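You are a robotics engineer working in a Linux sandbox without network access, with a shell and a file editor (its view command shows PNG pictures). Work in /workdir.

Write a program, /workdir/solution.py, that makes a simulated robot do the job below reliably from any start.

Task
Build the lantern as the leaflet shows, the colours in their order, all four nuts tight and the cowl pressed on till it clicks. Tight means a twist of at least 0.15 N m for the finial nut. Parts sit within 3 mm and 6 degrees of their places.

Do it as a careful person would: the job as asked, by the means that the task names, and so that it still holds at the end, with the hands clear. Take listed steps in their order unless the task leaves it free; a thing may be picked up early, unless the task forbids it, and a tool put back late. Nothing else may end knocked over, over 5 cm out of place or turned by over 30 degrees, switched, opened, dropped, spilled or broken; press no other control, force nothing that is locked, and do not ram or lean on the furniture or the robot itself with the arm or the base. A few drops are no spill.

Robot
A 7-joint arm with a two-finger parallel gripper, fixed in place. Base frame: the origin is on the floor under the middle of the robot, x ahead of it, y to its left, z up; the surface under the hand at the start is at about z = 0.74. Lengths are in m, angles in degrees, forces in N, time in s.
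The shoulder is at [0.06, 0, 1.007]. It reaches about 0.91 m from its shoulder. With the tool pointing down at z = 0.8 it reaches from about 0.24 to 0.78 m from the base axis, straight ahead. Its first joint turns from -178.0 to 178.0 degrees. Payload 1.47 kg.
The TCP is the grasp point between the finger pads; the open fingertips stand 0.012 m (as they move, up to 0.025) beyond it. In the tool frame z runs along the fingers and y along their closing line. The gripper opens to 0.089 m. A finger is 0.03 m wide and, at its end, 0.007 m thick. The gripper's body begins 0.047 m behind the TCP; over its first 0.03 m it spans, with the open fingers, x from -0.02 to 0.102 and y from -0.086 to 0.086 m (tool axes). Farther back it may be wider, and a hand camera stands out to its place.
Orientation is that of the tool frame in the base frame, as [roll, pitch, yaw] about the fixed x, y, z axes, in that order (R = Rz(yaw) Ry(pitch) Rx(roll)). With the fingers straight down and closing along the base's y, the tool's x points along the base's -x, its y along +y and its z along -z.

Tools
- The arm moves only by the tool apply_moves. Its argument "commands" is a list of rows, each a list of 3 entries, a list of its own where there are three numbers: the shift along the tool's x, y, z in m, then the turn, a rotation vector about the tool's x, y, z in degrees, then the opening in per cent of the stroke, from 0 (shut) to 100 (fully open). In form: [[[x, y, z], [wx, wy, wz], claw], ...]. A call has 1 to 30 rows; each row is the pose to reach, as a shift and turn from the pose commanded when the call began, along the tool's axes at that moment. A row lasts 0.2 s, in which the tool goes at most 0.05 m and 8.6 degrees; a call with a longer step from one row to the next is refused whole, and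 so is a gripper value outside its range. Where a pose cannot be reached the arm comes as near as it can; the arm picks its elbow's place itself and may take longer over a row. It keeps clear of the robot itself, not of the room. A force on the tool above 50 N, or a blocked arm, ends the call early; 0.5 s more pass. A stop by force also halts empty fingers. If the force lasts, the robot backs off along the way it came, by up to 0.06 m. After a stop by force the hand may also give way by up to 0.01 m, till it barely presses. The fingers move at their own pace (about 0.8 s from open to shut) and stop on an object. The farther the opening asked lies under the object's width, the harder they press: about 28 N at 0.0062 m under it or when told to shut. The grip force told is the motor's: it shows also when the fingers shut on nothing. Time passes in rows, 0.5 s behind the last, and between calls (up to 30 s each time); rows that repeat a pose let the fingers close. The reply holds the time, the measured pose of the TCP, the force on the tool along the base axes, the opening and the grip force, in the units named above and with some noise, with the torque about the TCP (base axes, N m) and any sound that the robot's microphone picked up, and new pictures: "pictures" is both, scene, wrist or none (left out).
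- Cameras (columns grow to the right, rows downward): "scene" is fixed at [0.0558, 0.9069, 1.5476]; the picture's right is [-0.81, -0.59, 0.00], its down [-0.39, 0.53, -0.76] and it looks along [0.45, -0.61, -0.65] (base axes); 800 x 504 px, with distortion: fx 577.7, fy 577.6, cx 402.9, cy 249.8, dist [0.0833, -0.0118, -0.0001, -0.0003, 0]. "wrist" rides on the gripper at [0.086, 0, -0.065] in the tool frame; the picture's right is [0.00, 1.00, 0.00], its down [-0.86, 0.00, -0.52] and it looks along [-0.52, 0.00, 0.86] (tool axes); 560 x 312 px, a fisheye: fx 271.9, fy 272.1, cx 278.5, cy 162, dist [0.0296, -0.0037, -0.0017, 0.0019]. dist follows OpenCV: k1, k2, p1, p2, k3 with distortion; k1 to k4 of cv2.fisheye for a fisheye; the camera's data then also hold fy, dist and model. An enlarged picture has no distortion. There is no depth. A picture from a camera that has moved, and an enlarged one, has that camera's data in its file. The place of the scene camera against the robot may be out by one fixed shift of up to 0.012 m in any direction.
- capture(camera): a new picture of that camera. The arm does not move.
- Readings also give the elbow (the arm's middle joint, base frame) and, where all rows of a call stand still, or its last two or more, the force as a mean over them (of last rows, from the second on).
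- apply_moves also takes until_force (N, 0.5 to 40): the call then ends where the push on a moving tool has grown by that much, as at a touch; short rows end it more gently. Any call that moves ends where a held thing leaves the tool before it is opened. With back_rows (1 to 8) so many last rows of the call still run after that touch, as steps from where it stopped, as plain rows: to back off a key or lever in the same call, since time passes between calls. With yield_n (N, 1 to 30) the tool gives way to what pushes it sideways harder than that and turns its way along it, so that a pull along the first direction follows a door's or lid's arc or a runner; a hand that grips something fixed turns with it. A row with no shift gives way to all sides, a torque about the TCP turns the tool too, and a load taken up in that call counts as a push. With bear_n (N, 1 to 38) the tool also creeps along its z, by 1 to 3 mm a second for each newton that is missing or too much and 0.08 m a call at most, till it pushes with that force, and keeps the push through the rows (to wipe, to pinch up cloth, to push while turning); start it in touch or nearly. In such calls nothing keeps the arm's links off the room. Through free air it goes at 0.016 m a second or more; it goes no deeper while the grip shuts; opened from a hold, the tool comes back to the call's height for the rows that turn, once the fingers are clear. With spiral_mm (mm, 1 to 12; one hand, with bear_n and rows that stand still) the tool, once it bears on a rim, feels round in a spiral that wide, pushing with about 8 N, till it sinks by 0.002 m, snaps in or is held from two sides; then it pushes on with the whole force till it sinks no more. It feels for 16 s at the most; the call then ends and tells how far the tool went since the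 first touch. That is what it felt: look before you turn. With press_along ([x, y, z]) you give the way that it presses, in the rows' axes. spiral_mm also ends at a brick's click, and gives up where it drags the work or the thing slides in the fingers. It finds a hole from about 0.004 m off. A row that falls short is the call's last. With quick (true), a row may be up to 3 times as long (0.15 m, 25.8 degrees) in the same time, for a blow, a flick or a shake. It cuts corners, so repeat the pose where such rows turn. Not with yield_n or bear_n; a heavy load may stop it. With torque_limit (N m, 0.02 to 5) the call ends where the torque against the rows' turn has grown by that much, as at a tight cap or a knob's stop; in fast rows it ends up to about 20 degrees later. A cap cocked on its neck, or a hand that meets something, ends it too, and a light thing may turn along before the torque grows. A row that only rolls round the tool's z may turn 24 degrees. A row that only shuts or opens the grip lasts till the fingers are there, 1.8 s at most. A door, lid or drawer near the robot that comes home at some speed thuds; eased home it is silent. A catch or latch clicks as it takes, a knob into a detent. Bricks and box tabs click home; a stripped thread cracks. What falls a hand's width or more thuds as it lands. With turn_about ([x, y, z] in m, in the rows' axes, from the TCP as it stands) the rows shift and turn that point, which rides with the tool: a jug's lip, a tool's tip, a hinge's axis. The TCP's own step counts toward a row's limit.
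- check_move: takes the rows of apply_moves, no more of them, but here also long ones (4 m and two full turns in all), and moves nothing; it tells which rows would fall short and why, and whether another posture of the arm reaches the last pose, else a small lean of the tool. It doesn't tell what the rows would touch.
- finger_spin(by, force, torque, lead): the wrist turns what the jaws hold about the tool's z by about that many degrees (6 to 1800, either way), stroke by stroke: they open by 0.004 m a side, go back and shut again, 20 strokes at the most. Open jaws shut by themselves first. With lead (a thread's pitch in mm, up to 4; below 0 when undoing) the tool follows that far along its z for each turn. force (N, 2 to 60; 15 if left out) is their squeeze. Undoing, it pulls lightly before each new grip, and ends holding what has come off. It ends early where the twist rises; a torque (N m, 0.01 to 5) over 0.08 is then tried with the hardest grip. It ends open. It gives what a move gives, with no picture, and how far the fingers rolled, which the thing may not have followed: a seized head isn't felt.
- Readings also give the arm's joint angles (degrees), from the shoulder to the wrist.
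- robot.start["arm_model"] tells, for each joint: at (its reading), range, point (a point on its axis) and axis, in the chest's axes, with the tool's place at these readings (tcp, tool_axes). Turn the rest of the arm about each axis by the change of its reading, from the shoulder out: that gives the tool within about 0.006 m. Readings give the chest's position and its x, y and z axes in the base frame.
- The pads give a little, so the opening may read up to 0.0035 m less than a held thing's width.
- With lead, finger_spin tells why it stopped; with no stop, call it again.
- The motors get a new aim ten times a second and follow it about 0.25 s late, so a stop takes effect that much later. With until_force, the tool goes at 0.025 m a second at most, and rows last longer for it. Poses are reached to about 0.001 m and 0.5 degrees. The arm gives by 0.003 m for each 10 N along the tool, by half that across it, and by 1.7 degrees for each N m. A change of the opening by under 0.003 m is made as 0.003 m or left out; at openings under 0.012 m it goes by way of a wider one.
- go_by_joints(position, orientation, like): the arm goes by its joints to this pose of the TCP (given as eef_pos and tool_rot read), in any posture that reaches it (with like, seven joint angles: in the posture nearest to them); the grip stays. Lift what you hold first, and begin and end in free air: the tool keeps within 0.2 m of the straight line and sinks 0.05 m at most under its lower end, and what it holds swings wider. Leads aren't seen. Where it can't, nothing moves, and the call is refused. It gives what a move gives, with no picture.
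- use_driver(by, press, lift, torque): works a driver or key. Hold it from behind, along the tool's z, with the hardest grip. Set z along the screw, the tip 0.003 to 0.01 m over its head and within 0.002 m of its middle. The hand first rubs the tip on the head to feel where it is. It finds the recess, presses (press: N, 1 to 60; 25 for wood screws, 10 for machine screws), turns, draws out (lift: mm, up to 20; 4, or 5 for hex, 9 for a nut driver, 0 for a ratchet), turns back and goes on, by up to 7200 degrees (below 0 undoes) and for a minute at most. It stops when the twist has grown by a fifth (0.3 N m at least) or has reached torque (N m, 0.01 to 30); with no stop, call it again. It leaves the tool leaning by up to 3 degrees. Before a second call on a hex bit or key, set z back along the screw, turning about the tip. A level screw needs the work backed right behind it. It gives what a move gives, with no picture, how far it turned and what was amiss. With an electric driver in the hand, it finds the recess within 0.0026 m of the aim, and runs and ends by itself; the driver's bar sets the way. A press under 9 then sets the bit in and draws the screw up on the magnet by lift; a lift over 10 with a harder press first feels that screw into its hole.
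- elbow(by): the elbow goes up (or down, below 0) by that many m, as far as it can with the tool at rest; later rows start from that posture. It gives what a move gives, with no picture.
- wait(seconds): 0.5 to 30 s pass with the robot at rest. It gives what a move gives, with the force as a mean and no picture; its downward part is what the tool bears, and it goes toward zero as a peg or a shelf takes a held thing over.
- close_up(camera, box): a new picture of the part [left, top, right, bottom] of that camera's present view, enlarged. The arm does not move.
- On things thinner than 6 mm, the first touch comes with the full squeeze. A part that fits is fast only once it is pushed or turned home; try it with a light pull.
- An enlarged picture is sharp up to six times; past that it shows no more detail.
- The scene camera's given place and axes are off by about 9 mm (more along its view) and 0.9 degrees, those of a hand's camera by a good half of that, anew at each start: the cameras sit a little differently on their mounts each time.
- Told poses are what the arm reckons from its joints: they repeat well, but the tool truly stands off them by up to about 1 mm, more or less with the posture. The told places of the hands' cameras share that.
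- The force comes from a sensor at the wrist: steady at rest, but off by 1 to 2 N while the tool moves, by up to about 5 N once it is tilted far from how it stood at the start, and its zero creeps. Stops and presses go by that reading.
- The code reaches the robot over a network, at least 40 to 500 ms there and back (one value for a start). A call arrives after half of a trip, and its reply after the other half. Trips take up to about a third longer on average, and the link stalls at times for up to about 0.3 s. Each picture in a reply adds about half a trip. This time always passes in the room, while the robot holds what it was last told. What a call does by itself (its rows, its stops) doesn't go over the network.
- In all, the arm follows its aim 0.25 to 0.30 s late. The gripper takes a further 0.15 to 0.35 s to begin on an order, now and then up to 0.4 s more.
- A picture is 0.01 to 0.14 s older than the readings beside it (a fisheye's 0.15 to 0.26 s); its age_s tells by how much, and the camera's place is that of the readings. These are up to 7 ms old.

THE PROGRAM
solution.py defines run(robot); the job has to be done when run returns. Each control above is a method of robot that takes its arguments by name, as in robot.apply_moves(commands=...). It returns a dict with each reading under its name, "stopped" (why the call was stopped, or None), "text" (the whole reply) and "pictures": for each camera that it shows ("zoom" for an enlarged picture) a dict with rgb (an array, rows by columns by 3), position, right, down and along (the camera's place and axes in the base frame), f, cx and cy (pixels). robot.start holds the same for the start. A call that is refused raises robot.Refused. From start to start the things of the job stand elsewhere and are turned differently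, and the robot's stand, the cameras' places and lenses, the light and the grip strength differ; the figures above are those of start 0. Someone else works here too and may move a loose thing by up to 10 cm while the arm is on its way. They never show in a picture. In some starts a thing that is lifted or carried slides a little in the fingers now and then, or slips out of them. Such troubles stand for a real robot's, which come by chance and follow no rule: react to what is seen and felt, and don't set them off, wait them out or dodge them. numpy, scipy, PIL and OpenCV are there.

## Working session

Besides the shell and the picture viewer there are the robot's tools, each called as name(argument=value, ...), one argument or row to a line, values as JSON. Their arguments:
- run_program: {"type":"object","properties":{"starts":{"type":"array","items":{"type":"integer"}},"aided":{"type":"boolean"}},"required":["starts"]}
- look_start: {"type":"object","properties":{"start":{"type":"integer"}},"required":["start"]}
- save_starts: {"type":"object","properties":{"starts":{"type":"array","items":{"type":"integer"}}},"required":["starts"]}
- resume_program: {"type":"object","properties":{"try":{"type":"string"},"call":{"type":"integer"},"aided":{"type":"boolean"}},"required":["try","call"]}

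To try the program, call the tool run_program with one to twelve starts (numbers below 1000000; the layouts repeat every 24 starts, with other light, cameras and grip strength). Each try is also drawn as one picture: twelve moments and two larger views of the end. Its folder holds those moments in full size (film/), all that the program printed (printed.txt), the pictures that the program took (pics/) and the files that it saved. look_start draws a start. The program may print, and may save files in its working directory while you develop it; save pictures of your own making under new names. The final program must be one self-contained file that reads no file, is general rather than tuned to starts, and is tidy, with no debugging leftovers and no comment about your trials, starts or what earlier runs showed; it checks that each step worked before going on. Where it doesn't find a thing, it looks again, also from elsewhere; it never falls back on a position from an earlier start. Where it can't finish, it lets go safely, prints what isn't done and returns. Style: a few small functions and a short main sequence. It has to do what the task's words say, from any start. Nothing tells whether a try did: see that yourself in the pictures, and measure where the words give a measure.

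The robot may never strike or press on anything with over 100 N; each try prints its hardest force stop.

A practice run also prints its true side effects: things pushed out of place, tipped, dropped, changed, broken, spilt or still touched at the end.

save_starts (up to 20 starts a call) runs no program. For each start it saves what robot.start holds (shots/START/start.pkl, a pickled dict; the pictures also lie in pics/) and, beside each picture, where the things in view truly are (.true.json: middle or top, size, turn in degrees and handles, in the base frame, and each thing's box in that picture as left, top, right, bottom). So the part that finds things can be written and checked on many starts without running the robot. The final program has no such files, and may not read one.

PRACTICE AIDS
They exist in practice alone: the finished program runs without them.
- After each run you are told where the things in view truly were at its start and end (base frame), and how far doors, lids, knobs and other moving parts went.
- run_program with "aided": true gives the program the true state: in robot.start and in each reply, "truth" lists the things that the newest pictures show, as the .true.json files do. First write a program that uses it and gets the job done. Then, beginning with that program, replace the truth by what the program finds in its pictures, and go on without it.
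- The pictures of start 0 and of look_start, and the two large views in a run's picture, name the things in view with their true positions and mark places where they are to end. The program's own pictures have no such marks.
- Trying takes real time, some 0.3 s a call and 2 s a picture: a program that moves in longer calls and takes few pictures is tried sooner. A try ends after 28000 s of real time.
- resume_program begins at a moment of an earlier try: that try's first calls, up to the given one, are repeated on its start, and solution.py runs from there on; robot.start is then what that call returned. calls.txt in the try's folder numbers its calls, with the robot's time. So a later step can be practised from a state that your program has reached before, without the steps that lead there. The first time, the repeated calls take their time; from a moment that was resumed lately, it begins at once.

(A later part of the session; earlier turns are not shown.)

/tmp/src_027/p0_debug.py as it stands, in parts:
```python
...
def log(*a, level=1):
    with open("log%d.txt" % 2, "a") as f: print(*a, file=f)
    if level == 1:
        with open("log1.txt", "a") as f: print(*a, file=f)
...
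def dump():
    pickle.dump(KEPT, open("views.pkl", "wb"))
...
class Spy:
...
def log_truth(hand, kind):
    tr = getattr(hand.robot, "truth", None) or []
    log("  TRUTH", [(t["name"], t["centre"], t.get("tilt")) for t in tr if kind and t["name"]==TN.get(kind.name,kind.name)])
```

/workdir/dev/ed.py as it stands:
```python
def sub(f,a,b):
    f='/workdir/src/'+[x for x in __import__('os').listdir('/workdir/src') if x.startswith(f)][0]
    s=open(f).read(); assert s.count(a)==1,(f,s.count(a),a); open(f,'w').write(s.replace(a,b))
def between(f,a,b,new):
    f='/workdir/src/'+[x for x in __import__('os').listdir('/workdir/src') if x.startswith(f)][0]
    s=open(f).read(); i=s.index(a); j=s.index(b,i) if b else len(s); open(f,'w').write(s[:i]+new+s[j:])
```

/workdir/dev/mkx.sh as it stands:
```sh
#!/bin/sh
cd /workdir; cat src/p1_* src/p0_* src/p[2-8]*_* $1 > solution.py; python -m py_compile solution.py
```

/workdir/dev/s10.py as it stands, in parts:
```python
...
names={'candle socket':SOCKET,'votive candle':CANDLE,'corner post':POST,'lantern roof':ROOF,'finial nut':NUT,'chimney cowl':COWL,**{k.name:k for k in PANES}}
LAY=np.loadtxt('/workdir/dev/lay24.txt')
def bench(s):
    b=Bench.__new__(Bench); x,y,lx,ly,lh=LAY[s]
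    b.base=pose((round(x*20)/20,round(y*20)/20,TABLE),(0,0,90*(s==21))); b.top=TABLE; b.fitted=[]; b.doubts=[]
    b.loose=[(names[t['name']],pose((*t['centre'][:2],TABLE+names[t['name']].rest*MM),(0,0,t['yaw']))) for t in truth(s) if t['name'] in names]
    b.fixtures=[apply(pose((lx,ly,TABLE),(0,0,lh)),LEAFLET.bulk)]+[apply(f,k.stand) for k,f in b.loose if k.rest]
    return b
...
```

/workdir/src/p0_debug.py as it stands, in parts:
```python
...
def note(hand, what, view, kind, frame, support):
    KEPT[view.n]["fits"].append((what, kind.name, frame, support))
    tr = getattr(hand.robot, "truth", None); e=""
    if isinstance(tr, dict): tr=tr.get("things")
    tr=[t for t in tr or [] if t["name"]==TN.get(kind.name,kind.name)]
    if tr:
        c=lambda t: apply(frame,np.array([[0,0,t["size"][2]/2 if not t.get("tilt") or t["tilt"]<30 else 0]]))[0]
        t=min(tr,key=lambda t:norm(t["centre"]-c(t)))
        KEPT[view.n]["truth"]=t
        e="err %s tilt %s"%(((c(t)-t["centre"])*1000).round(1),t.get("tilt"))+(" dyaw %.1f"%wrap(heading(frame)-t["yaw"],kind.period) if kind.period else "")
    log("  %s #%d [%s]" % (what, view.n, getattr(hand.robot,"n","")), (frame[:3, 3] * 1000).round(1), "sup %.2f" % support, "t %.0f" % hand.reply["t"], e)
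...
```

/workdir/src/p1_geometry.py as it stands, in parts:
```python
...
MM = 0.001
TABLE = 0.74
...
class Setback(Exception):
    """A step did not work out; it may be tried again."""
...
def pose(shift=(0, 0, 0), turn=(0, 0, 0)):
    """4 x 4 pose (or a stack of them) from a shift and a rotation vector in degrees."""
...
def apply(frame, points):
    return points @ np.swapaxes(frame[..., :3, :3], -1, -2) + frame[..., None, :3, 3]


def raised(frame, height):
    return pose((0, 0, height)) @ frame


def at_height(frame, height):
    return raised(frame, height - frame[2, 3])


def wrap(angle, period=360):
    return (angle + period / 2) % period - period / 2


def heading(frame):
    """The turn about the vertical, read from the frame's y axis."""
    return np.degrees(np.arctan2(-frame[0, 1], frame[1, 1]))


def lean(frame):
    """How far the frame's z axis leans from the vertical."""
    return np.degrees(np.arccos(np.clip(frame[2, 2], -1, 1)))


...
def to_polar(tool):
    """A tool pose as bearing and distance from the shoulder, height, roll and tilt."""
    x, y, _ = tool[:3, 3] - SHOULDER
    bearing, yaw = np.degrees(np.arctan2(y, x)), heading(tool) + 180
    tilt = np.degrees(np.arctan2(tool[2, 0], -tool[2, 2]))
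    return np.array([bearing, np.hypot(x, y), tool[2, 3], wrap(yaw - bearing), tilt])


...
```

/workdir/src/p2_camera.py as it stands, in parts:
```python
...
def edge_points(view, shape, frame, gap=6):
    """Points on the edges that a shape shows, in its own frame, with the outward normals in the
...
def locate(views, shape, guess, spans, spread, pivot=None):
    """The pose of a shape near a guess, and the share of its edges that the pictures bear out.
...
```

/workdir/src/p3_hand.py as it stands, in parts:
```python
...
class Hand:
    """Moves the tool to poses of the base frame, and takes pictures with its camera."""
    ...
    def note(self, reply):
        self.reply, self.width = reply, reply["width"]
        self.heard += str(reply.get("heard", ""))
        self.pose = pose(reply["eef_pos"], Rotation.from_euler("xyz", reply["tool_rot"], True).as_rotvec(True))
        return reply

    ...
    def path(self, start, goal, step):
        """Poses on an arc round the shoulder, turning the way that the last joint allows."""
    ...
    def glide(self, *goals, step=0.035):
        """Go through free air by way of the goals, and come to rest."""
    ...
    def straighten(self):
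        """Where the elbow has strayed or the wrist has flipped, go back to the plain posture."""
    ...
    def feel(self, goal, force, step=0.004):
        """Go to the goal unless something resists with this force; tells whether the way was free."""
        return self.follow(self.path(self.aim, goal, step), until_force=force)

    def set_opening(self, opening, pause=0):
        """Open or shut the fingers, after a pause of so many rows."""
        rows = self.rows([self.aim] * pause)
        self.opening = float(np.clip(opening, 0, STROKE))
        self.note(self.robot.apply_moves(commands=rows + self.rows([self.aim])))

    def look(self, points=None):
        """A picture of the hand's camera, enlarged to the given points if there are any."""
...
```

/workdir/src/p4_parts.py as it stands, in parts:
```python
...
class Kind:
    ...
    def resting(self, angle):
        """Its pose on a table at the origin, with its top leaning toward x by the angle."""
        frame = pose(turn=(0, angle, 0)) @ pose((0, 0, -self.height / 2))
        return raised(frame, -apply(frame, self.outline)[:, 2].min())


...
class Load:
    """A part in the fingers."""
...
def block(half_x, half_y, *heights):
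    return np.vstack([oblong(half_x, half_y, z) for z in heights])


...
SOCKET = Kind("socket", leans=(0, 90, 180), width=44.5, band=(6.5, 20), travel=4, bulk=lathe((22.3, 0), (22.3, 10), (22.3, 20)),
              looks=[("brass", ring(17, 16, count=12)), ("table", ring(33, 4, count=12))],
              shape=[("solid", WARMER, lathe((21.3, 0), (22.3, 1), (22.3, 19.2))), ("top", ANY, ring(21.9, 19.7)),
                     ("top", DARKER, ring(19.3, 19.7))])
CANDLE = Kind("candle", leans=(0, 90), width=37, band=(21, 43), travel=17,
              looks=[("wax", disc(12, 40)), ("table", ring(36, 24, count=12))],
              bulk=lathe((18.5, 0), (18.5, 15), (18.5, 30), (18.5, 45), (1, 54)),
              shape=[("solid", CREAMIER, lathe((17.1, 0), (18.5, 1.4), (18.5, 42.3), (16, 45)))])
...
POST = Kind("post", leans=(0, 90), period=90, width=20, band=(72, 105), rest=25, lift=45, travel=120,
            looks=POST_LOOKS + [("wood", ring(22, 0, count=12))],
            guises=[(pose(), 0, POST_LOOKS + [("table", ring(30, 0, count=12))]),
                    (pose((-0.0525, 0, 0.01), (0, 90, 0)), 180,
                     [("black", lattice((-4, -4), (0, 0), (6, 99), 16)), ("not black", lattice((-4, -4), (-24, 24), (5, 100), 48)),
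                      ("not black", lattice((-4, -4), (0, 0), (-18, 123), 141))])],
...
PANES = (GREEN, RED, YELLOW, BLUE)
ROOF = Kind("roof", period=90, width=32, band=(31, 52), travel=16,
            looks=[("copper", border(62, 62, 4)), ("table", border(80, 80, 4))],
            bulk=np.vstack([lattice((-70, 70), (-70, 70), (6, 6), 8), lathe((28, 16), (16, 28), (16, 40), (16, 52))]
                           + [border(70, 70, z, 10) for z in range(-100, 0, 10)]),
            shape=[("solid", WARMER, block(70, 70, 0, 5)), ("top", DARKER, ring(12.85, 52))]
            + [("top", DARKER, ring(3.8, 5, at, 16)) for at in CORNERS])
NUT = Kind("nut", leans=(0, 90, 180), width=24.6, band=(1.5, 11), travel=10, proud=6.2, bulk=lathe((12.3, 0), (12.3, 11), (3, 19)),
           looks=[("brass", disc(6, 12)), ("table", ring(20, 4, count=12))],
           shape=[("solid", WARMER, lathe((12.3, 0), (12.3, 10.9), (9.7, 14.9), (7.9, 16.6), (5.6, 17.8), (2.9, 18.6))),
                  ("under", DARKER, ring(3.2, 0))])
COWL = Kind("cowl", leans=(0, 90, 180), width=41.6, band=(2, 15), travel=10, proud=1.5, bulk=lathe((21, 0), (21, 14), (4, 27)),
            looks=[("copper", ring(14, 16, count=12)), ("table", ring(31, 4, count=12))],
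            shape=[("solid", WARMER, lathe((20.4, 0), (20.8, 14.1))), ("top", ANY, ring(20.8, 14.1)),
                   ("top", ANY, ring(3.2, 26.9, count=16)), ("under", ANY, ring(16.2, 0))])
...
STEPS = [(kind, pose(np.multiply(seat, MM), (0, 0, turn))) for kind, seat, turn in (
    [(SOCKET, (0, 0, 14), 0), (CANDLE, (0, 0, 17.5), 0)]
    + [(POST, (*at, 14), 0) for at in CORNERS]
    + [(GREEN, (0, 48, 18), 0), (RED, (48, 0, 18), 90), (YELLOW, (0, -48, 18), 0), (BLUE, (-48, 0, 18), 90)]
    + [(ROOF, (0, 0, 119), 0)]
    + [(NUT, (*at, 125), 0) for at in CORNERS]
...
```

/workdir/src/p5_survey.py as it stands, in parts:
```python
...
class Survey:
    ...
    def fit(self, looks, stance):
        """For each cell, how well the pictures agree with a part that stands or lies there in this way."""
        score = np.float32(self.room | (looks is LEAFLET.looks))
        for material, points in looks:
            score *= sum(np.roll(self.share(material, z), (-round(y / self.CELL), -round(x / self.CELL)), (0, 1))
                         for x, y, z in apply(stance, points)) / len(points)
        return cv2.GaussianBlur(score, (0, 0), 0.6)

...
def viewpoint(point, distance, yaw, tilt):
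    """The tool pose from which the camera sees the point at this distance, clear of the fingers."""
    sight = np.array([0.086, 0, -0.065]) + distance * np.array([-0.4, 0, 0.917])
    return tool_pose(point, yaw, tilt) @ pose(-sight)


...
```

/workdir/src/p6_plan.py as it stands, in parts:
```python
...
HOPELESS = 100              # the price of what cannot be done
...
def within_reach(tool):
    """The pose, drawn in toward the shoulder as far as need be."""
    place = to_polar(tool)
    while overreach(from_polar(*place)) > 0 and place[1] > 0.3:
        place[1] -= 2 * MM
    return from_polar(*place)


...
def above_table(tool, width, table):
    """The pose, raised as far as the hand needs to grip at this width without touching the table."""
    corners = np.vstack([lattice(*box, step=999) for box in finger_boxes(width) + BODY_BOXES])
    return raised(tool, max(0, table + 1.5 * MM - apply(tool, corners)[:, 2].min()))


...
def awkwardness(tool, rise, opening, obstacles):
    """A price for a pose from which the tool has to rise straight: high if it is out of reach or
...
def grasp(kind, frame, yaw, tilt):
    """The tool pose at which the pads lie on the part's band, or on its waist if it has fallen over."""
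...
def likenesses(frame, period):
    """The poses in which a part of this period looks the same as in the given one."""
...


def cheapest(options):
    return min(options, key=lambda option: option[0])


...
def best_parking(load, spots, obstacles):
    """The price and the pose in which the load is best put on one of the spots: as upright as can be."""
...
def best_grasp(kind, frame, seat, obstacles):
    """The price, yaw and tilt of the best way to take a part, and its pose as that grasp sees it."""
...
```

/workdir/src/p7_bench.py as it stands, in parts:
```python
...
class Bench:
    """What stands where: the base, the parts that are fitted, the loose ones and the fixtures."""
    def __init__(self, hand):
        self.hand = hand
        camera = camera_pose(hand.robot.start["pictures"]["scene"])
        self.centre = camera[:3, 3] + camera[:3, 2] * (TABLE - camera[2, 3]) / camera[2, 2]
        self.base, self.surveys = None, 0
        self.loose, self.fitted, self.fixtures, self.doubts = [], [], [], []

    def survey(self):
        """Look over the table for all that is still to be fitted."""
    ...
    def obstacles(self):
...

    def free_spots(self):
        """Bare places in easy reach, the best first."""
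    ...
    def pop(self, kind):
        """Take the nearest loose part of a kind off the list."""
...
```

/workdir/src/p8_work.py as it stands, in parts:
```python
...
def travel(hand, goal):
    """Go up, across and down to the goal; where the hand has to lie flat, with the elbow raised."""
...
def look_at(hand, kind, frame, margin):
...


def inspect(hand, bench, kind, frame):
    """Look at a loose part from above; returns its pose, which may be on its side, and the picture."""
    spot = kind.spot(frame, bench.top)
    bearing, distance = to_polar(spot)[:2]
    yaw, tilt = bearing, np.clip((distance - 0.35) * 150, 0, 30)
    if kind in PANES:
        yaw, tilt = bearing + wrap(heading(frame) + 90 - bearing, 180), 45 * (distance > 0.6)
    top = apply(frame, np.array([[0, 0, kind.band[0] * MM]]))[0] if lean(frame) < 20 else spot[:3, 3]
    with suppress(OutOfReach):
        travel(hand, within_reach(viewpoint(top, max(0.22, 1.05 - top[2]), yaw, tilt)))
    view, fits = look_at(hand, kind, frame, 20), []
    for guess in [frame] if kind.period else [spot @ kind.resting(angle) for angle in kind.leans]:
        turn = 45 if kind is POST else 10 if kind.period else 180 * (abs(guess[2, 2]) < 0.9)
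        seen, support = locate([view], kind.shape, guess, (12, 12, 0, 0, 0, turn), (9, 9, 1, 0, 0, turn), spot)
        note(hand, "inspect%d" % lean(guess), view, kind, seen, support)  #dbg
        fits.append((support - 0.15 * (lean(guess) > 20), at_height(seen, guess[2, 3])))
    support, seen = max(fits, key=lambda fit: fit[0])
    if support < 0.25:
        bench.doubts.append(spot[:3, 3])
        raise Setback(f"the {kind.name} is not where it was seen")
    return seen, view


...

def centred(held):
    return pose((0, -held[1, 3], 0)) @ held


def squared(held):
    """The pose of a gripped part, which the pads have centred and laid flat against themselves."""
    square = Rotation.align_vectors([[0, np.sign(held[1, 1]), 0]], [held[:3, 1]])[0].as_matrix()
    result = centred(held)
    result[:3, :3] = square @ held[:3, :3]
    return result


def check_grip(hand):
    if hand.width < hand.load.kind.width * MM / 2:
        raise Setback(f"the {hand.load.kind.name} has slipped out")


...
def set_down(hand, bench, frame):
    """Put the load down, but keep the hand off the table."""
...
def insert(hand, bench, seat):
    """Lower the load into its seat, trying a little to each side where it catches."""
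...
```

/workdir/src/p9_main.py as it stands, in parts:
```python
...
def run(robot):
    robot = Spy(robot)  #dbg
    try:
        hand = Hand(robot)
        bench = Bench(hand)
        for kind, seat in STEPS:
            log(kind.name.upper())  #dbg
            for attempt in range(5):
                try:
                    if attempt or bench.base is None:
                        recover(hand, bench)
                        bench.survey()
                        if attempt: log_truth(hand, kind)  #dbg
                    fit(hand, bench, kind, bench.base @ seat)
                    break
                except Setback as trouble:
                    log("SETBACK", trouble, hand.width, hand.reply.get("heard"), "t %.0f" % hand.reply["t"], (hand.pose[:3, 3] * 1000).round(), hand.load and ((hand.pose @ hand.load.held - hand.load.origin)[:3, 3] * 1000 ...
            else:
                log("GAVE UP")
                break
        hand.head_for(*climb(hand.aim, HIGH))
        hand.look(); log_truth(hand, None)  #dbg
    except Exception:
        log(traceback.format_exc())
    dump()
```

```bash
cd /workdir && cat > /tmp/e.py <<'E'
import sys; sys.path.insert(0,'/workdir/dev')
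from ed import *
between('p8','def inspect(','def centred','''def freedom(kind, frame):
    """How far a loose part's pose may be out, along and about the axes of its spot."""
    if kind is POST and lean(frame) > 20:
        return np.array([9, 9, 8, 0, 8, 8])
    turn = 45 if kind is POST else 10 if kind.period else 22 * (abs(frame[2, 2]) < 0.98)
    return np.array([9, 9, 1, 0, 0, turn])


def recognise(views, kind, guess):
    """How strongly the pictures speak for a part near the guess, their least support, and its pose."""
    spread, spot = freedom(kind, guess), kind.spot(guess, TABLE)
    seen, support = locate(views[:1], kind.shape, guess, (12, 12, 0, 0, 0, spread[5]), spread, spot)
    supports = [support] + [locate([view], kind.shape, seen, (0,) * 6, spread / 2, spot)[1] for view in views[1:]]
    if len(views) > 1:
        seen = locate(views, kind.shape, seen, (0,) * 6, spread, spot)[0]
    weight = sum(share * len(edge_points(view, kind.shape, seen)[0]) ** 0.5 for view, share in zip(views, supports))
    log("    lean %.0f heading %.0f weight %.1f" % (lean(seen), heading(seen), weight), np.round(supports, 2), level=2)  #dbg
    return weight, max(supports), seen if lean(seen) > 20 else at_height(seen, guess[2, 3])


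def inspect(hand, bench, kind, frame):
    """Look at a loose part from above, and also from the side if it may have fallen over.
    Returns its pose and the first picture."""
    spot = kind.spot(frame, bench.top)
    bearing, distance = to_polar(spot)[:2]
    top = apply(frame, np.array([[0, 0, kind.band[0] * MM]]))[0] if lean(frame) < 20 else spot[:3, 3]
    stations, guesses, views = [(bearing, np.clip((distance - 0.35) * 150, 0, 30))], [frame], []
    if kind in PANES:
        stations = [(bearing + wrap(heading(frame) + 90 - bearing, 180), 45 * (distance > 0.6))]
    elif kind in bench.upset and not kind.period:
        guesses = [like @ kind.resting(angle) for angle in kind.leans
                   for like in likenesses(spot, 45 if angle % 180 else 360)]
    if len(guesses) > 1 or lean(frame) > 20:
        stations.append((bearing + np.copysign(80, wrap(bearing - to_polar(bench.base)[0])), -8))
    for yaw, tilt in stations:
        with suppress(OutOfReach):
            travel(hand, within_reach(viewpoint(top, max(0.22, 1.05 - top[2]), yaw, tilt)))
        views.append(look_at(hand, kind, frame, 20 + 10 * (len(stations) > 1)))
    _, support, seen = max((recognise(views, kind, guess) for guess in guesses), key=lambda fit: fit[0])
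    note(hand, "inspect", views[0], kind, seen, support)  #dbg
    if support < 0.25:
        bench.doubts.append(spot[:3, 3])
        raise Setback(f"the {kind.name} is not where it was seen")
    return seen, views[0]


def take(hand, bench, kind, frame, seat):
    """Grip a loose part and lift it free."""
    hand.straighten()
    frame, first_view = inspect(hand, bench, kind, frame)
    price, yaw, tilt, frame = best_grasp(kind, frame, seat, bench.obstacles())
    log("  grasp price %.1f roll %.0f tilt %.0f lean %.0f" % (price, wrap(yaw - to_polar(frame)[0]), tilt, lean(frame)))  #dbg
    if price >= HOPELESS:
        raise Setback(f"the hand cannot get at the {kind.name}")
    yaw -= heading(frame)
    hand.opening = (kind.width + 14) * MM
    travel(hand, grasp(kind, frame, heading(frame) + yaw, tilt) @ pose((0, 0, -0.025 - kind.slack)))
    view, spot = look_at(hand, kind, frame, 10), kind.spot(frame, bench.top)
    spread = np.minimum(freedom(kind, frame), (2, 2, 0.7, 0, 2, 2))
    seen, support = locate([view], kind.shape, frame, (0,) * 6, spread, spot)
    note(hand, "near", view, kind, seen, support)  #dbg
    if support < 0.25:
        raise Setback(f"the {kind.name} has been moved")
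    frame = at_height(locate([first_view, view], kind.shape, frame, (0,) * 6, spread, spot)[0], frame[2, 3])
    if not hand.feel(grasp(kind, frame, heading(frame) + yaw, tilt), 5):
        raise Setback(f"the fingers met something at the {kind.name}")
    hand.set_opening(0, pause=2)
    log("  closed", hand.width, hand.reply["finger_force"], hand.reply["wrist_force"], level=2)  #dbg
    if abs(hand.width / MM - kind.width + 0.5) > 2:
        raise Setback(f"the {kind.name} was not gripped")
    held = centred(inv(hand.pose) @ frame)
    hand.load = Load(kind, held if kind is ROOF else squared(held), frame)
    hand.glide(raised(hand.aim, kind.lift * MM), step=0.012)


''')
between('p8','def centred','def check_grip','''def centred(held):
    """The pose of a gripped part once the pads have pushed it to their middle."""
    return pose((0, -held[1, 3], 0)) @ held


def squared(held):
    """The pose of a gripped part once the pads have laid it flat against themselves."""
    turn = Rotation.align_vectors([[0, np.sign(held[1, 1]), 0]], [held[:3, 1]])[0]
    return centred(pose(turn=turn.as_rotvec(degrees=True)) @ held)


''')
sub('p7','''        self.loose, self.fitted, self.fixtures, self.doubts = [], [], [], []
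''','''        self.loose, self.fitted, self.fixtures = [], [], []
        self.doubts = []            # places where a part seemed to be, but was not
        self.upset = set()          # the kinds of part that may have fallen over
''')
sub('p9','''                except Setback as trouble:
''','''                except Setback as trouble:
                    bench.upset.add(kind)
''')
sub('p0','''c=lambda t: apply(frame,np.array([[0,0,t["size"][2]/2 if not t.get("tilt") or t["tilt"]<30 else 0]]))[0]''','''c=lambda t: apply(frame,np.array([[0,0,kind.height/2]]))[0]''')
sub('p0','''e="err %s tilt %s"%(((c(t)-t["centre"])*1000).round(1),t.get("tilt"))''','''e="err %s tilt %s/%.0f"%(((c(t)-t["centre"])*1000).round(1),t.get("tilt"),lean(frame))''')
E
python /tmp/e.py; cat > dev/e15.py <<'E'

def drop(hand, bench, kind, angle, height):
    """Take a part and let it fall on a bare spot, leaning by the angle."""
    frame = bench.pop(kind)
    hand.straighten()
    frame, v = inspect(hand, bench, kind, frame)
    O = bench.obstacles()
    _, like = cheapest([(awkwardness(grasp(kind, l, heading(l), -25), 0.05, (kind.width+14)*MM, O), l) for l in likenesses(frame, kind.period)])
    tool = grasp(kind, like, heading(like), -25)
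    hand.opening = (kind.width + 14) * MM
    travel(hand, tool @ pose((0,0,-0.04))); hand.feel(tool, 5); hand.set_opening(0, pause=2)
    hand.load = Load(kind, squared(inv(hand.pose) @ like), like)
    hand.glide(raised(hand.aim, kind.lift*MM), step=0.012)
    def price(f): return awkwardness(above_table(f @ inv(hand.load.held), kind.width*MM, bench.top), 0.05, (kind.width+12)*MM, O)
    p, f = cheapest([(k+price(l @ kind.resting(-angle)), l @ kind.resting(-angle)) for k, spot in enumerate(bench.free_spots()) for l in likenesses(spot, 0)])
    log("  drop", p, to_polar(f @ inv(hand.load.held)).round(2))
    set_down(hand, bench, raised(f, height))
    bench.upset.add(kind)
    return f

def run(robot):
    robot = Spy(robot)
    try:
        hand = Hand(robot); bench = Bench(hand); bench.survey()
        for kind, angle, height in PLAN:
            log(kind.name.upper(), angle, height)
            try:
                f = drop(hand, bench, kind, angle, height)
                for attempt in range(3):
                    try:
                        bench.survey(); log_truth(hand, kind)
                        k = min([k for k,(o,_) in enumerate(bench.loose) if o is kind], key=lambda k: norm(bench.loose[k][1][:2,3]-f[:2,3]))
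                        frame = bench.loose.pop(k)[1]
                        if kind is POST and lean(frame) > 20:
                            frame, v = inspect(hand, bench, kind, frame)
                            for z in (0, 0.105):
                                p = apply(frame, np.array([[0,0,z]]))[0]
                                travel(hand, viewpoint(p, 0.18, to_polar(frame)[0], 23.6)); hand.look(p + block(18,18,0,10))
                        seat = bench.base @ [s for o, s in STEPS if o is kind][0]
                        for _ in range(5):
                            take(hand, bench, kind, frame, seat)
                            load = hand.load
                            if lean(load.origin) < 20:
                                set_down(hand, bench, load.origin); log("  RIGHTED"); break
                            price, frame = best_parking(load, bench.free_spots(), bench.obstacles())
                            log("  park %.1f lean %.0f" % (price, lean(frame)), to_polar(frame @ inv(load.held)).round(2))
                            set_down(hand, bench, frame if price < HOPELESS else load.origin)
                        bench.loose.append((kind, frame))
                        break
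                    except Setback as t:
                        log("SETBACK", t); hand.load=None; hand.set_opening(hand.width+0.012)
            except Setback as t:
                log("SETBACK", t); hand.load=None; hand.set_opening(hand.width+0.012)
    except Exception:
        log(traceback.format_exc())
    dump()
PLAN = [(POST,90,0),(NUT,90,0.01),(NUT,90,0.0),(CANDLE,90,0),(SOCKET,90,0),(COWL,90,0)]
E
dev/mkx.sh dev/e15.py
```

```text
(no output)
```

run_program(
  starts=[3,5],
  aided=true,
)

```text
start 3: the program ran to its end; ended at 1109 s after 537 calls; force stops 0; side effects: none; picture: runs/033_start3/film.png
truly, at the start (base frame, m): candle socket middle [0.677, 0.093, 0.75], turned -19.0 degrees; votive candle middle [0.444, -0.318, 0.767], turned 32.0 degrees; corner post middle [0.627, -0.01, 0.818], turned -96.0 degrees; blue pane middle [0.437, 0.35, 0.802], turned -73.0 degrees; corner post middle [0.621, -0.07, 0.818], turned -96.0 degrees; yellow pane middle [0.342, 0.321, 0.802], turned -73.0 degrees; corner post middle [0.616, -0.129, 0.818], turned -96.0 degrees; red pane middle [0.485, 0.365, 0.802], turned -73.0 degrees; corner post middle [0.61, -0.189, 0.818], turned -96.0 degrees; green pane middle [0.389, 0.335, 0.802], turned -73.0 degrees; lantern roof middle [0.589, 0.582, 0.766], turned 153.0 degrees; finial nut middle [0.328, 0.062, 0.749], turned -107.0 degrees; finial nut middle [0.47, -0.008, 0.749], turned 160.0 degrees; finial nut middle [0.487, -0.2, 0.749], turned 70.0 degrees; finial nut middle [0.385, -0.057, 0.749], turned 159.0 degrees; chimney cowl middle [0.431, -0.157, 0.753], turned -93.0 degrees
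truly, at the end (base frame, m): candle socket middle [0.759, -0.033, 0.75], turned 126.0 degrees; votive candle middle [0.407, -0.302, 0.767], turned 91.0 degrees; corner post middle [0.627, -0.01, 0.818], turned -96.0 degrees; blue pane middle [0.437, 0.35, 0.802], turned -73.0 degrees; corner post middle [0.37, 0.489, 0.793], turned -15.0 degrees; yellow pane middle [0.342, 0.321, 0.802], turned -73.0 degrees; red pane middle [0.485, 0.365, 0.802], turned -73.0 degrees; corner post middle [0.61, -0.189, 0.818], turned -96.0 degrees; green pane middle [0.389, 0.335, 0.802], turned -73.0 degrees; lantern roof middle [0.589, 0.582, 0.766], turned 153.0 degrees; finial nut middle [0.47, -0.008, 0.749], turned 160.0 degrees; finial nut middle [0.487, -0.2, 0.749], turned 70.0 degrees; finial nut middle [0.586, -0.339, 0.749], turned 66.0 degrees; chimney cowl middle [0.369, -0.127, 0.753], turned 178.0 degrees; post block middle [0.619, -0.099, 0.77], turned -96.0 degrees; lantern base middle [0.5, 0.15, 0.807], turned -90.0 degrees

start 5: the program ran to its end; ended at 1170 s after 479 calls; force stops 0; side effects: none; picture: runs/033_start5/film.png
truly, at the start (base frame, m): candle socket middle [0.445, 0.18, 0.75], turned 28.0 degrees; votive candle middle [0.685, -0.123, 0.767], turned -3.0 degrees; corner post middle [0.648, 0.135, 0.818], turned -83.0 degrees; blue pane middle [0.553, 0.474, 0.802], turned -80.0 degrees; corner post middle [0.655, 0.075, 0.818], turned -83.0 degrees; yellow pane middle [0.455, 0.456, 0.802], turned -80.0 degrees; corner post middle [0.662, 0.016, 0.818], turned -83.0 degrees; red pane middle [0.603, 0.482, 0.802], turned -80.0 degrees; corner post middle [0.669, -0.044, 0.818], turned -83.0 degrees; green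 pane middle [0.504, 0.465, 0.802], turned -80.0 degrees; lantern roof middle [0.47, 0.695, 0.766], turned 136.0 degrees; finial nut middle [0.368, 0.293, 0.749], turned 112.0 degrees; finial nut middle [0.369, -0.15, 0.749], turned 53.0 degrees; finial nut middle [0.569, 0.136, 0.749], turned -132.0 degrees; finial nut middle [0.432, 0.266, 0.749], turned -135.0 degrees; chimney cowl middle [0.558, 0.043, 0.753], turned -145.0 degrees
truly, at the end (base frame, m): candle socket middle [0.412, 0.13, 0.75], turned 55.0 degrees; votive candle middle [0.704, -0.195, 0.759], turned 150.0 degrees; corner post middle [0.649, 0.135, 0.818], turned -83.0 degrees; blue pane middle [0.553, 0.474, 0.802], turned -80.0 degrees; corner post middle [0.556, -0.156, 0.793], turned 46.0 degrees; yellow pane middle [0.455, 0.456, 0.802], turned -80.0 degrees; corner post middle [0.662, 0.016, 0.818], turned -83.0 degrees; red pane middle [0.603, 0.482, 0.802], turned -80.0 degrees; corner post middle [0.669, -0.044, 0.818], turned -82.0 degrees; green pane middle [0.504, 0.465, 0.802], turned -80.0 degrees; lantern roof middle [0.47, 0.695, 0.766], turned 136.0 degrees; finial nut middle [0.448, -0.336, 0.749], turned -134.0 degrees; finial nut middle [0.437, -0.135, 0.749], turned 50.0 degrees; finial nut middle [0.569, 0.136, 0.749], turned -132.0 degrees; finial nut middle [0.432, 0.266, 0.749], turned -135.0 degrees; chimney cowl middle [0.516, 0.023, 0.753], turned 14.0 degrees
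```

```bash
cd /workdir; for s in 3 5; do echo "=== $s"; grep -v "TRUTH" runs/033_start$s/log1.txt | sed -E 's/ +/ /g' | cut -c1-170; done
```

```text
=== 3
calibrated [-8.93 4.66 0.68 -0.02 0.03 -0.12 -2.19 5.07 2.87 0.04 -0.4 -0.13] 0.68 [ 0.4998 0.1495 0.7407 -0.0189 0.034 -0.1199]
POST 90 0
 inspect #16 [36] [621.2 -69.7 765.7] sup 0.68 t 57 err [0.2 0.3 0.2] tilt 0/0 dyaw 0.2
 drop 7.09870579405472 [ 62.38 0.57 0.75 -77.38 65. ]
 set down [20.3 0.5 0.8 0.2 -0.2 0.1] [-0.5, 0.5, -0.7] [61.0, 52.8, 29.1, 96.3, -85.5, 90.5, 147.0]
 inspect #25 [71] [416.4 471.7 750.9] sup 0.91 t 129 err [ 0.4 -1.4 0.9] tilt 90/90 dyaw -41.6
 inspect #29 [79] [416.5 471.5 749.9] sup 0.87 t 147 err [ 0.4 -1.6 0.2] tilt 90/90 dyaw -41.6
 grasp price 3.6 roll 109 tilt -25 lean 90
 near #31 [81] [417. 471.6 749.4] sup 0.72 t 150 err [ 1. -1.5 -0.1] tilt 90/89 dyaw -41.6
 park 7.0 lean 0 [ 59.65 0.57 0.8 -74.65 64.7 ]
 set down [ 0.9 -0.1 -0.8 0. -0.3 0. ] [-0.9, 0.5, 0.2] [89.7, 43.8, -11.7, 100.4, -64.3, 67.7, 139.4]
 inspect #32 [95] [369.2 488. 740.7] sup 0.67 t 189 err [ 0.2 -1. 0.2] tilt 0/0 dyaw -1.1
 grasp price 0.4 roll 16 tilt 0 lean 0
 near #33 [97] [369.3 488.6 740.2] sup 0.62 t 193 err [ 0.3 -0.4 -0.3] tilt 0/0 dyaw -0.5
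 set down [-0. -0.4 -0.2 -0.1 0. -0.1] [0.1, 0.4, 0.3] [59.8, 28.6, -2.5, 100.3, 1.5, 51.1, -18.0]
 RIGHTED
NUT 90 0.01
 inspect #34 [106] [327.5 61.5 740.7] sup 0.71 t 218 err [-0.5 -0.5 1.2] tilt 0/0
 drop 7.026260288586411 [-57.54 0.54 0.76 72.54 65. ]
 set down [ 0.2 0.7 0.5 0.1 -0.1 -0.1] [-0.3, 0.7, -0.4] [74.4, -47.3, -149.5, 109.6, 55.8, 54.7, -141.6]
 inspect #43 [141] [ 377.2 -442.8 752.9] sup 0.91 t 289 err [ 0.1 0.7 -0.1] tilt 90/90
 grasp price 3.7 roll -110 tilt -25 lean 90
 near #45 [143] [ 377.2 -442.8 752.9] sup 0.00 t 294 err [75.1 39.7 -0.1] tilt 90/90
SETBACK the nut has been moved
 inspect #54 [166] [ 295.1 -475.5 752.9] sup 0.77 t 336 err [-0.5 0.3 -0.1] tilt 90/90
 grasp price 2.7 roll -42 tilt -25 lean 90
 near #56 [168] [ 295.2 -476.1 752.9] sup 0.76 t 341 err [-0.4 -0.2 -0.1] tilt 90/90
 park 7.0 lean 0 [-54.08 0.56 0.75 69.08 64.8 ]
 set down [ 0. 0.2 13.7 -0.1 -0. 0. ] [-0.1, 1.1, -0.3] [-71.4, 43.2, -3.8, 106.2, 78.8, 70.3, -147.4]
 inspect #57 [184] [ 404.5 -449.4 740.7] sup 0.83 t 379 err [0.5 0.6 1.2] tilt 0/0
 grasp price 0.0 roll -7 tilt 0 lean 0
 near #59 [186] [ 404.2 -449.5 740.7] sup 0.62 t 385 err [0.2 0.5 1.2] tilt 0/0
 set down [ 0.3 0.2 0. 0. 0.1 -0.2] [0.2, 0.4, 0.3] [-62.6, 34.5, 11.1, 104.7, -9.3, 41.9, 13.7]
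 RIGHTED
NUT 90 0.0
 inspect #60 [197] [385.4 -56.7 740.7] sup 0.86 t 412 err [0.4 0.3 1.2] tilt 0/0
 drop 10.136094199506186 [-34.76 0.62 0.75 79.76 65. ]
 set down [11.8 0.6 -0.3 0.1 0.1 0.1] [0.5, 1.0, 0.2] [-61.1, 58.1, 10.3, 80.1, 58.7, 72.7, -134.6]
 inspect #70 [233] [ 583.8 -323.8 753.1] sup 0.89 t 483 err [-0.9 -0.5 0.1] tilt 90/90
 grasp price 3.6 roll -104 tilt -25 lean 90
 near #72 [235] [ 583.7 -324.2 752.9] sup 0.81 t 488 err [-1. -0.9 -0.1] tilt 90/90
 park 8.1 lean 0 [-34.56 0.62 0.75 79.56 64.8 ]
 set down [ 0.3 -0.2 14.4 -0. -0.2 -0.1] [0.5, 0.9, 0.3] [-46.8, 58.3, -10.7, 79.1, 74.1, 83.0, -138.2]
 inspect #73 [251] [ 585.3 -339. 740.7] sup 0.81 t 528 err [-0.7 0. 1.2] tilt 0/0
 grasp price 0.0 roll 3 tilt 0 lean 0
 near #75 [253] [ 585.5 -339.1 740.6] sup 0.74 t 534 err [-0.5 -0.1 1.1] tilt 0/0
 set down [ 0.2 0.4 -0.1 -0. -0. 0. ] [0.3, 0.4, 0.7] [-37.9, 44.2, 6.4, 87.0, -5.9, 49.2, 0.7]
 RIGHTED
CANDLE 90 0
 inspect #76 [262] [ 443.6 -318. 740.7] sup 0.91 t 554 err [-0.4 0. 0.7] tilt 0/0
 drop 7.068639906562083 [-44.07 0.45 0.76 74.07 65.2 ]
 set down [ 8.2 0.2 -0.9 -0.2 -0.3 0. ] [0.0, 0.6, 0.2] [-52.6, 36.1, -18.6, 122.9, 78.1, 80.0, -158.9]
 inspect #85 [296] [ 388.3 -310.9 758.8] sup 0.90 t 620 err [7.7 4.6 0.8] tilt 90/90
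 grasp price 3.0 roll 73 tilt -25 lean 90
 near #87 [299] [ 388.5 -310.9 758.2] sup 0.78 t 630 err [8. 4.5 0.2] tilt 90/90
 park 7.0 lean 0 [-43.04 0.45 0.77 73.04 65. ]
 set down [ 0.2 -0.9 9.5 -0.3 0.1 -0.3] [-0.6, 1.1, 2.0] [-47.4, 34.3, -22.8, 124.1, 79.7, 80.8, -157.7]
 inspect #88 [314] [ 369. -320.3 759.1] sup 0.14 t 666 err [23.7 15.2 0.1] tilt 90/90
SETBACK the candle is not where it was seen
 inspect #98 [339] [ 345.2 -335.4 759.8] sup 0.95 t 708 err [ 0.1 -0. 0.8] tilt 90/90
 grasp price 3.1 roll 82 tilt -25 lean 90
 near #100 [342] [ 345.7 -334.7 758.9] sup 0.74 t 718 err [ 0.6 0.6 -0.1] tilt 90/90
 park 7.0 lean 0 [-43.07 0.45 0.77 73.07 65. ]
 set down [ 0.2 -0.5 0.4 0. -0.4 -0.3] [-0.8, 0.8, 3.4] [-37.8, 39.8, -33.7, 123.0, 84.7, 88.0, -159.4]
 inspect #101 [357] [ 406.6 -302.5 740.7] sup 0.89 t 755 err [-0.4 0.5 0.7] tilt 0/0
 grasp price 0.0 roll -4 tilt 0 lean 0
 near #103 [359] [ 406.7 -302.9 740.6] sup 0.88 t 761 err [-0.3 0.1 0.6] tilt 0/0
 set down [-0.2 0.3 0.1 0. -0. -0.1] [-0.1, 0.4, 0.8] [-48.2, 15.7, 7.0, 130.8, -3.4, 33.6, 6.5]
 RIGHTED
SOCKET 90 0
 inspect #104 [368] [677. 92.7 740.7] sup 0.78 t 783 err [ 0. -0.3 0.7] tilt 0/0
 drop 16.410061121091704 [-8.85 0.7 0.76 68.85 65. ]
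 set down [ 3.4 0.1 -0.7 -0.2 -0.3 -0. ] [0.4, 0.8, 0.3] [-41.6, 68.7, 28.6, 68.4, 48.3, 57.0, -121.6]
 inspect #113 [405] [760.2 -77.1 762.7] sup 0.65 t 855 err [-0.9 -0.2 -0.3] tilt 90/90
 grasp price 3.6 roll -108 tilt -25 lean 90
 near #115 [407] [760.5 -77.1 762.8] sup 0.58 t 861 err [-0.6 -0.2 -0.2] tilt 90/90
 park 10.0 lean 0 [-8. 0.71 0.76 68. 64.9 ]
 NOTE out of reach, approached as far as the arm can: row 11 (row 11: the arm is stretched; short by 0.001 m and 5.0 degrees)|joints allow a turn about the tool's z of: [
SETBACK the arm does not get there
 inspect #124 [436] [758.5 -33.4 740.7] sup 0.77 t 911 err [-0.5 -0.4 0.7] tilt 0/0
 grasp price 0.2 roll 3 tilt 0 lean 0
 near #126 [438] [758.8 -33.4 740.2] sup 0.53 t 917 err [-0.2 -0.4 0.2] tilt 0/0
 set down [ 0.1 0.1 0. -0.1 -0.1 -0. ] [0.3, 0.6, 1.3] [0.3, 61.4, -5.8, 55.3, 5.6, 63.3, -5.0]
 RIGHTED
COWL 90 0
 inspect #127 [447] [ 430.5 -157.7 740.7] sup 0.57 t 939 err [-0.5 -0.7 1.2] tilt 0/0
 drop 9.98770148532628 [-24.78 0.34 0.76 -65.22 65.1 ]
 set down [ 3.7 0.8 -0.4 0.1 -0.1 -0.3] [-1.3, 0.0, -0.8] [-3.4, 22.7, 12.8, 147.1, -78.4, 71.9, 169.9]
 inspect #136 [481] [ 370.9 -126.8 761.4] sup 0.31 t 1004 err [-4. 12.3 8.4] tilt 144/90
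 grasp price 4.4 roll 138 tilt -25 lean 90
 near #138 [484] [ 370.2 -128. 761. ] sup 0.20 t 1016 err [-4.5 11.2 8. ] tilt 144/90
SETBACK the cowl has been moved
 inspect #147 [510] [ 377.3 -123.4 761.4] sup 0.27 t 1059 err [-3.2 -3.5 8.4] tilt 144/90
 grasp price 4.1 roll -127 tilt -25 lean 90
 near #149 [512] [ 376.7 -122.3 761.5] sup 0.08 t 1065 err [-3.7 -2.6 8.5] tilt 144/90
SETBACK the cowl has been moved
 inspect #158 [534] [ 365.6 -114.4 761.5] sup 0.30 t 1102 err [ 1.3 -0.1 8.5] tilt 144/90
 grasp price 2.7 roll -49 tilt -25 lean 90
 near #160 [536] [ 365.3 -113.2 761.4] sup 0.15 t 1108 err [1. 1.1 8.4] tilt 144/90
SETBACK the cowl has been moved
=== 5
calibrated [ 2.17 -0.89 0.4 -0.03 -0.08 0. 2.1 -2.48 -0.5 -0.27 -0.19 0.13] 0.69 [ 0.5508 0.2995 0.7404 -0.0288 -0.0807 0.0028]
POST 90 0
 inspect #16 [37] [655.2 75.2 765.4] sup 0.67 t 70 err [ 0.2 0.2 -0.1] tilt 0/0 dyaw -0.7
 drop 6.954211501011556 [-22.39 0.5 0.75 67.39 65. ]
 set down [18.2 -0.1 -0.6 0. 0.1 -0. ] [-0.4, 0.1, -0.5] [-26.2, 38.4, -21.0, 119.1, 86.6, 78.1, -154.6]
 inspect #25 [71] [ 521.4 -191.9 749.4] sup 0.88 t 153 err [ 0.5 -0.8 -0.8] tilt 90/90 dyaw -0.0
 inspect #29 [81] [ 521.2 -191.8 750.1] sup 0.86 t 179 err [ 0.3 -0.7 0. ] tilt 90/90 dyaw -0.0
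 grasp price 8.6 roll 68 tilt -25 lean 90
SETBACK the arm fell short
 inspect #39 [106] [ 521.3 -192.1 750. ] sup 0.85 t 233 err [ 0.4 -0.9 -0.2] tilt 90/90 dyaw -0.0
 inspect #43 [116] [ 521.2 -191.9 749.7] sup 0.89 t 258 err [ 0.4 -0.8 -0.7] tilt 90/90 dyaw 0.0
 grasp price 10.1 roll 68 tilt -25 lean 90
SETBACK the arm fell short
 inspect #53 [141] [ 521.2 -192.1 750.1] sup 0.89 t 313 err [ 0.3 -1. -0.1] tilt 90/90 dyaw 0.0
 inspect #57 [151] [ 521.3 -192. 749.6] sup 0.89 t 339 err [ 0.4 -0.9 -0.5] tilt 90/90 dyaw -0.0
 grasp price 30.4 roll 68 tilt 0 lean 90
 near #59 [154] [ 521. -191.8 749.7] sup 0.77 t 348 err [ 0.2 -0.6 -0. ] tilt 90/90 dyaw -0.0
 park 30.0 lean 90 [-17.4 0.52 0.77 2.4 -0.34]
 set down [ 0.6 0.1 0.4 -0.2 -0.2 0.1] [-0.7, 0.4, 0.9] [-25.0, 27.4, 7.8, 116.4, -5.9, 36.6, 1.5]
 inspect #60 [165] [ 506.8 -141.7 749.4] sup 0.88 t 382 err [ 0.4 -0.5 -0.6] tilt 90/90 dyaw -43.3
 grasp price 2.5 roll 2 tilt -25 lean 90
 near #62 [167] [ 506.1 -141.6 749.3] sup 0.69 t 388 err [-0.2 -0.5 -0.3] tilt 90/90 dyaw -43.4
 park 6.9 lean 0 [-19.37 0.51 0.8 64.37 64.37]
 set down [ 0. -0.3 0.3 0.1 -0.1 0.3] [-0.4, -0.3, 0.9] [-54.2, 31.6, 14.0, 121.4, 75.4, 60.2, -147.8]
 inspect #63 [180] [ 555.9 -156.6 740.4] sup 0.75 t 428 err [-0.1 -0.6 -0.1] tilt 180/0 dyaw -1.1
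 grasp price 0.5 roll -28 tilt 0 lean 0
 near #64 [182] [ 556.2 -156.2 740. ] sup 0.74 t 433 err [ 0.2 -0.2 -0.5] tilt 180/0 dyaw -0.8
 set down [ 0.2 -0.1 -0.2 -0.2 -0.1 -0.1] [0.3, 0.1, 0.5] [-30.8, 19.4, 14.3, 115.2, -6.7, 46.2, 31.7]
 RIGHTED
NUT 90 0.01
 inspect #65 [191] [ 370.1 -150.3 740.4] sup 0.76 t 459 err [ 1.1 -0.3 0.9] tilt 0/0
 drop 6.933768831863504 [-37.36 0.51 0.75 67.36 64.8 ]
SETBACK the nut has slipped out
NUT 90 0.0
 inspect #66 [203] [367.2 291. 740.4] sup 0.44 t 497 err [-0.8 -2. 0.9] tilt 0/0
 drop 6.964900974790116 [-37.45 0.51 0.76 67.45 65.1 ]
 set down [11. 0.1 -0.8 -0.3 0. 0.1] [-0.1, -0.1, 0.1] [-46.1, 38.5, -15.3, 117.2, 85.1, 75.2, -153.5]
 inspect #75 [240] [ 501.5 -307.5 752.2] sup 0.76 t 582 err [ 0.2 -0.2 -0.8] tilt 90/90
 grasp price 3.8 roll -116 tilt -25 lean 90
 near #77 [242] [ 501.2 -307.6 752.7] sup 0.55 t 588 err [-0.1 -0.2 -0.3] tilt 90/90
 park 7.0 lean 0 [-42.77 0.51 0.75 72.77 64.9 ]
 set down [ 0.3 -0.6 12.8 -0. -0.1 -0.1] [0.2, -0.1, 0.0] [87.1, -44.1, -149.5, 115.2, 57.2, 54.7, -144.7]
 inspect #78 [258] [ 448.5 -336.5 740.4] sup 0.97 t 634 err [ 0.5 -0.5 0.9] tilt 0/0
 grasp price 0.0 roll -4 tilt 0 lean 0
 near #80 [260] [ 448.5 -336.3 740.5] sup 0.69 t 641 err [ 0.5 -0.3 1. ] tilt 0/0
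 set down [ 0.1 -0.3 -0.1 0. 0. -0.1] [0.3, 0.0, 0.4] [-51.3, 26.5, 10.5, 118.2, -7.9, 35.9, 9.7]
 RIGHTED
CANDLE 90 0
 inspect #81 [269] [ 685.6 -122.9 740.4] sup 0.94 t 664 err [0.6 0.1 0.4] tilt 0/0
 drop 7.127154026763449 [-18.56 0.66 0.76 78.56 65.1 ]
 set down [ 6.9 0.2 -0.9 -0.2 -0.2 0. ] [0.2, -0.2, 0.3] [-48.3, 66.8, 19.9, 67.6, 50.2, 69.7, -126.2]
 inspect #90 [306] [ 695.8 -210.9 759. ] sup 0.84 t 749 err [ 5.3 7.5 -0. ] tilt 90/90
 grasp price 11.9 roll 78 tilt -25 lean 90
 NOTE out of reach, approached as far as the arm can: row 10 (row 10: the arm is stretched; short by 0.001 m and 3.0 degrees)|joints allow a turn about the tool's z of: [
SETBACK the arm does not get there
 inspect #100 [330] [ 695.7 -211. 759. ] sup 0.87 t 799 err [ 5.3 7.4 -0. ] tilt 90/90
 grasp price 11.8 roll 78 tilt -25 lean 90
 NOTE out of reach, approached as far as the arm can: row 10 (row 10: the arm is stretched; short by 0.002 m and 4.0 degrees)|joints allow a turn about the tool's z of: [
SETBACK the arm does not get there
 inspect #110 [354] [ 695.9 -210.8 758.6] sup 0.92 t 848 err [ 5.5 7.5 -0.4] tilt 90/90
 grasp price 11.8 roll 78 tilt -25 lean 90
 NOTE out of reach, approached as far as the arm can: row 10 (row 10: the arm is stretched; short by 0.003 m and 7.0 degrees)|joints allow a turn about the tool's z of: [
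SETBACK the arm does not get there
SOCKET 90 0
 inspect #112 [358] [446.1 179.3 740.4] sup 0.59 t 861 err [ 1.1 -0.7 0.4] tilt 0/0
 drop 6.966898329288671 [ 24.06 0.37 0.76 -69.06 64.9 ]
 set down [ 2.2 -0.7 -0.5 -0. -0.1 0.4] [0.2, 0.1, 0.0] [37.2, 26.5, 18.4, 140.6, -77.5, 75.6, 166.5]
 inspect #121 [391] [406.7 141.1 762.9] sup 0.63 t 936 err [ 0.7 0. -0.1] tilt 90/90
 grasp price 2.9 roll -67 tilt -25 lean 90
 near #123 [393] [407.5 140.3 763.3] sup 0.34 t 942 err [ 1.6 -0.7 0.3] tilt 90/90
 park 7.0 lean 0 [ 22.39 0.37 0.76 -67.39 65.2 ]
 set down [ 0.4 -0.3 9.5 0.1 0.1 -0.1] [0.3, 0.2, 0.4] [11.7, 33.4, 42.1, 140.7, -85.9, 87.6, 168.3]
 inspect #124 [408] [412.8 130.6 740.4] sup 0.45 t 983 err [ 0.8 -0.4 0.4] tilt 180/0
 grasp price 0.0 roll -5 tilt 0 lean 0
 near #126 [410] [413. 130.9 740.7] sup 0.43 t 990 err [ 1. -0.1 0.7] tilt 180/0
 set down [ 0.2 -0.4 0.3 -0.2 -0. 0. ] [0.7, 0.0, 0.4] [18.7, 6.0, 1.5, 148.4, -0.7, 25.6, 5.9]
 RIGHTED
COWL 90 0
 inspect #127 [419] [558.7 42.4 740.4] sup 0.59 t 1014 err [ 0.7 -0.6 0.9] tilt 0/0
 drop 7.046363308147717 [ 1.08 0.46 0.76 73.92 65. ]
 set down [ 4.4 0.5 -0. -0.3 -0. 0. ] [0.4, -0.1, 0.2] [-8.0, 35.9, -17.7, 122.5, 78.0, 79.0, -158.2]
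 inspect #136 [452] [526.9 36.7 761.5] sup 0.80 t 1091 err [ 1.3 -0.3 0.5] tilt 90/90
 grasp price 3.7 roll -110 tilt -25 lean 90
 near #138 [454] [526.2 36.1 762.1] sup 0.71 t 1097 err [ 0.7 -0.9 1.1] tilt 90/90
 park 7.0 lean 0 [ 1.39 0.46 0.75 73.61 64.9 ]
 set down [-0.3 -0.3 11.3 0. -0.2 -0. ] [0.3, 0.1, 0.3] [125.6, -39.7, -147.8, 124.2, 57.0, 54.9, -149.2]
 inspect #139 [470] [517. 22.3 740.4] sup 0.73 t 1144 err [-0. -0.7 0.9] tilt 0/0
 grasp price 0.0 roll -3 tilt 0 lean 0
 near #141 [472] [517.8 22.7 741.2] sup 0.81 t 1152 err [ 0.8 -0.3 1.7] tilt 0/0
 set down [ 0. 0.2 0. -0. -0.1 -0.2] [0.7, 0.1, 0.6] [-2.9, 18.3, 5.6, 131.1, -3.4, 30.8, 5.5]
 RIGHTED
```

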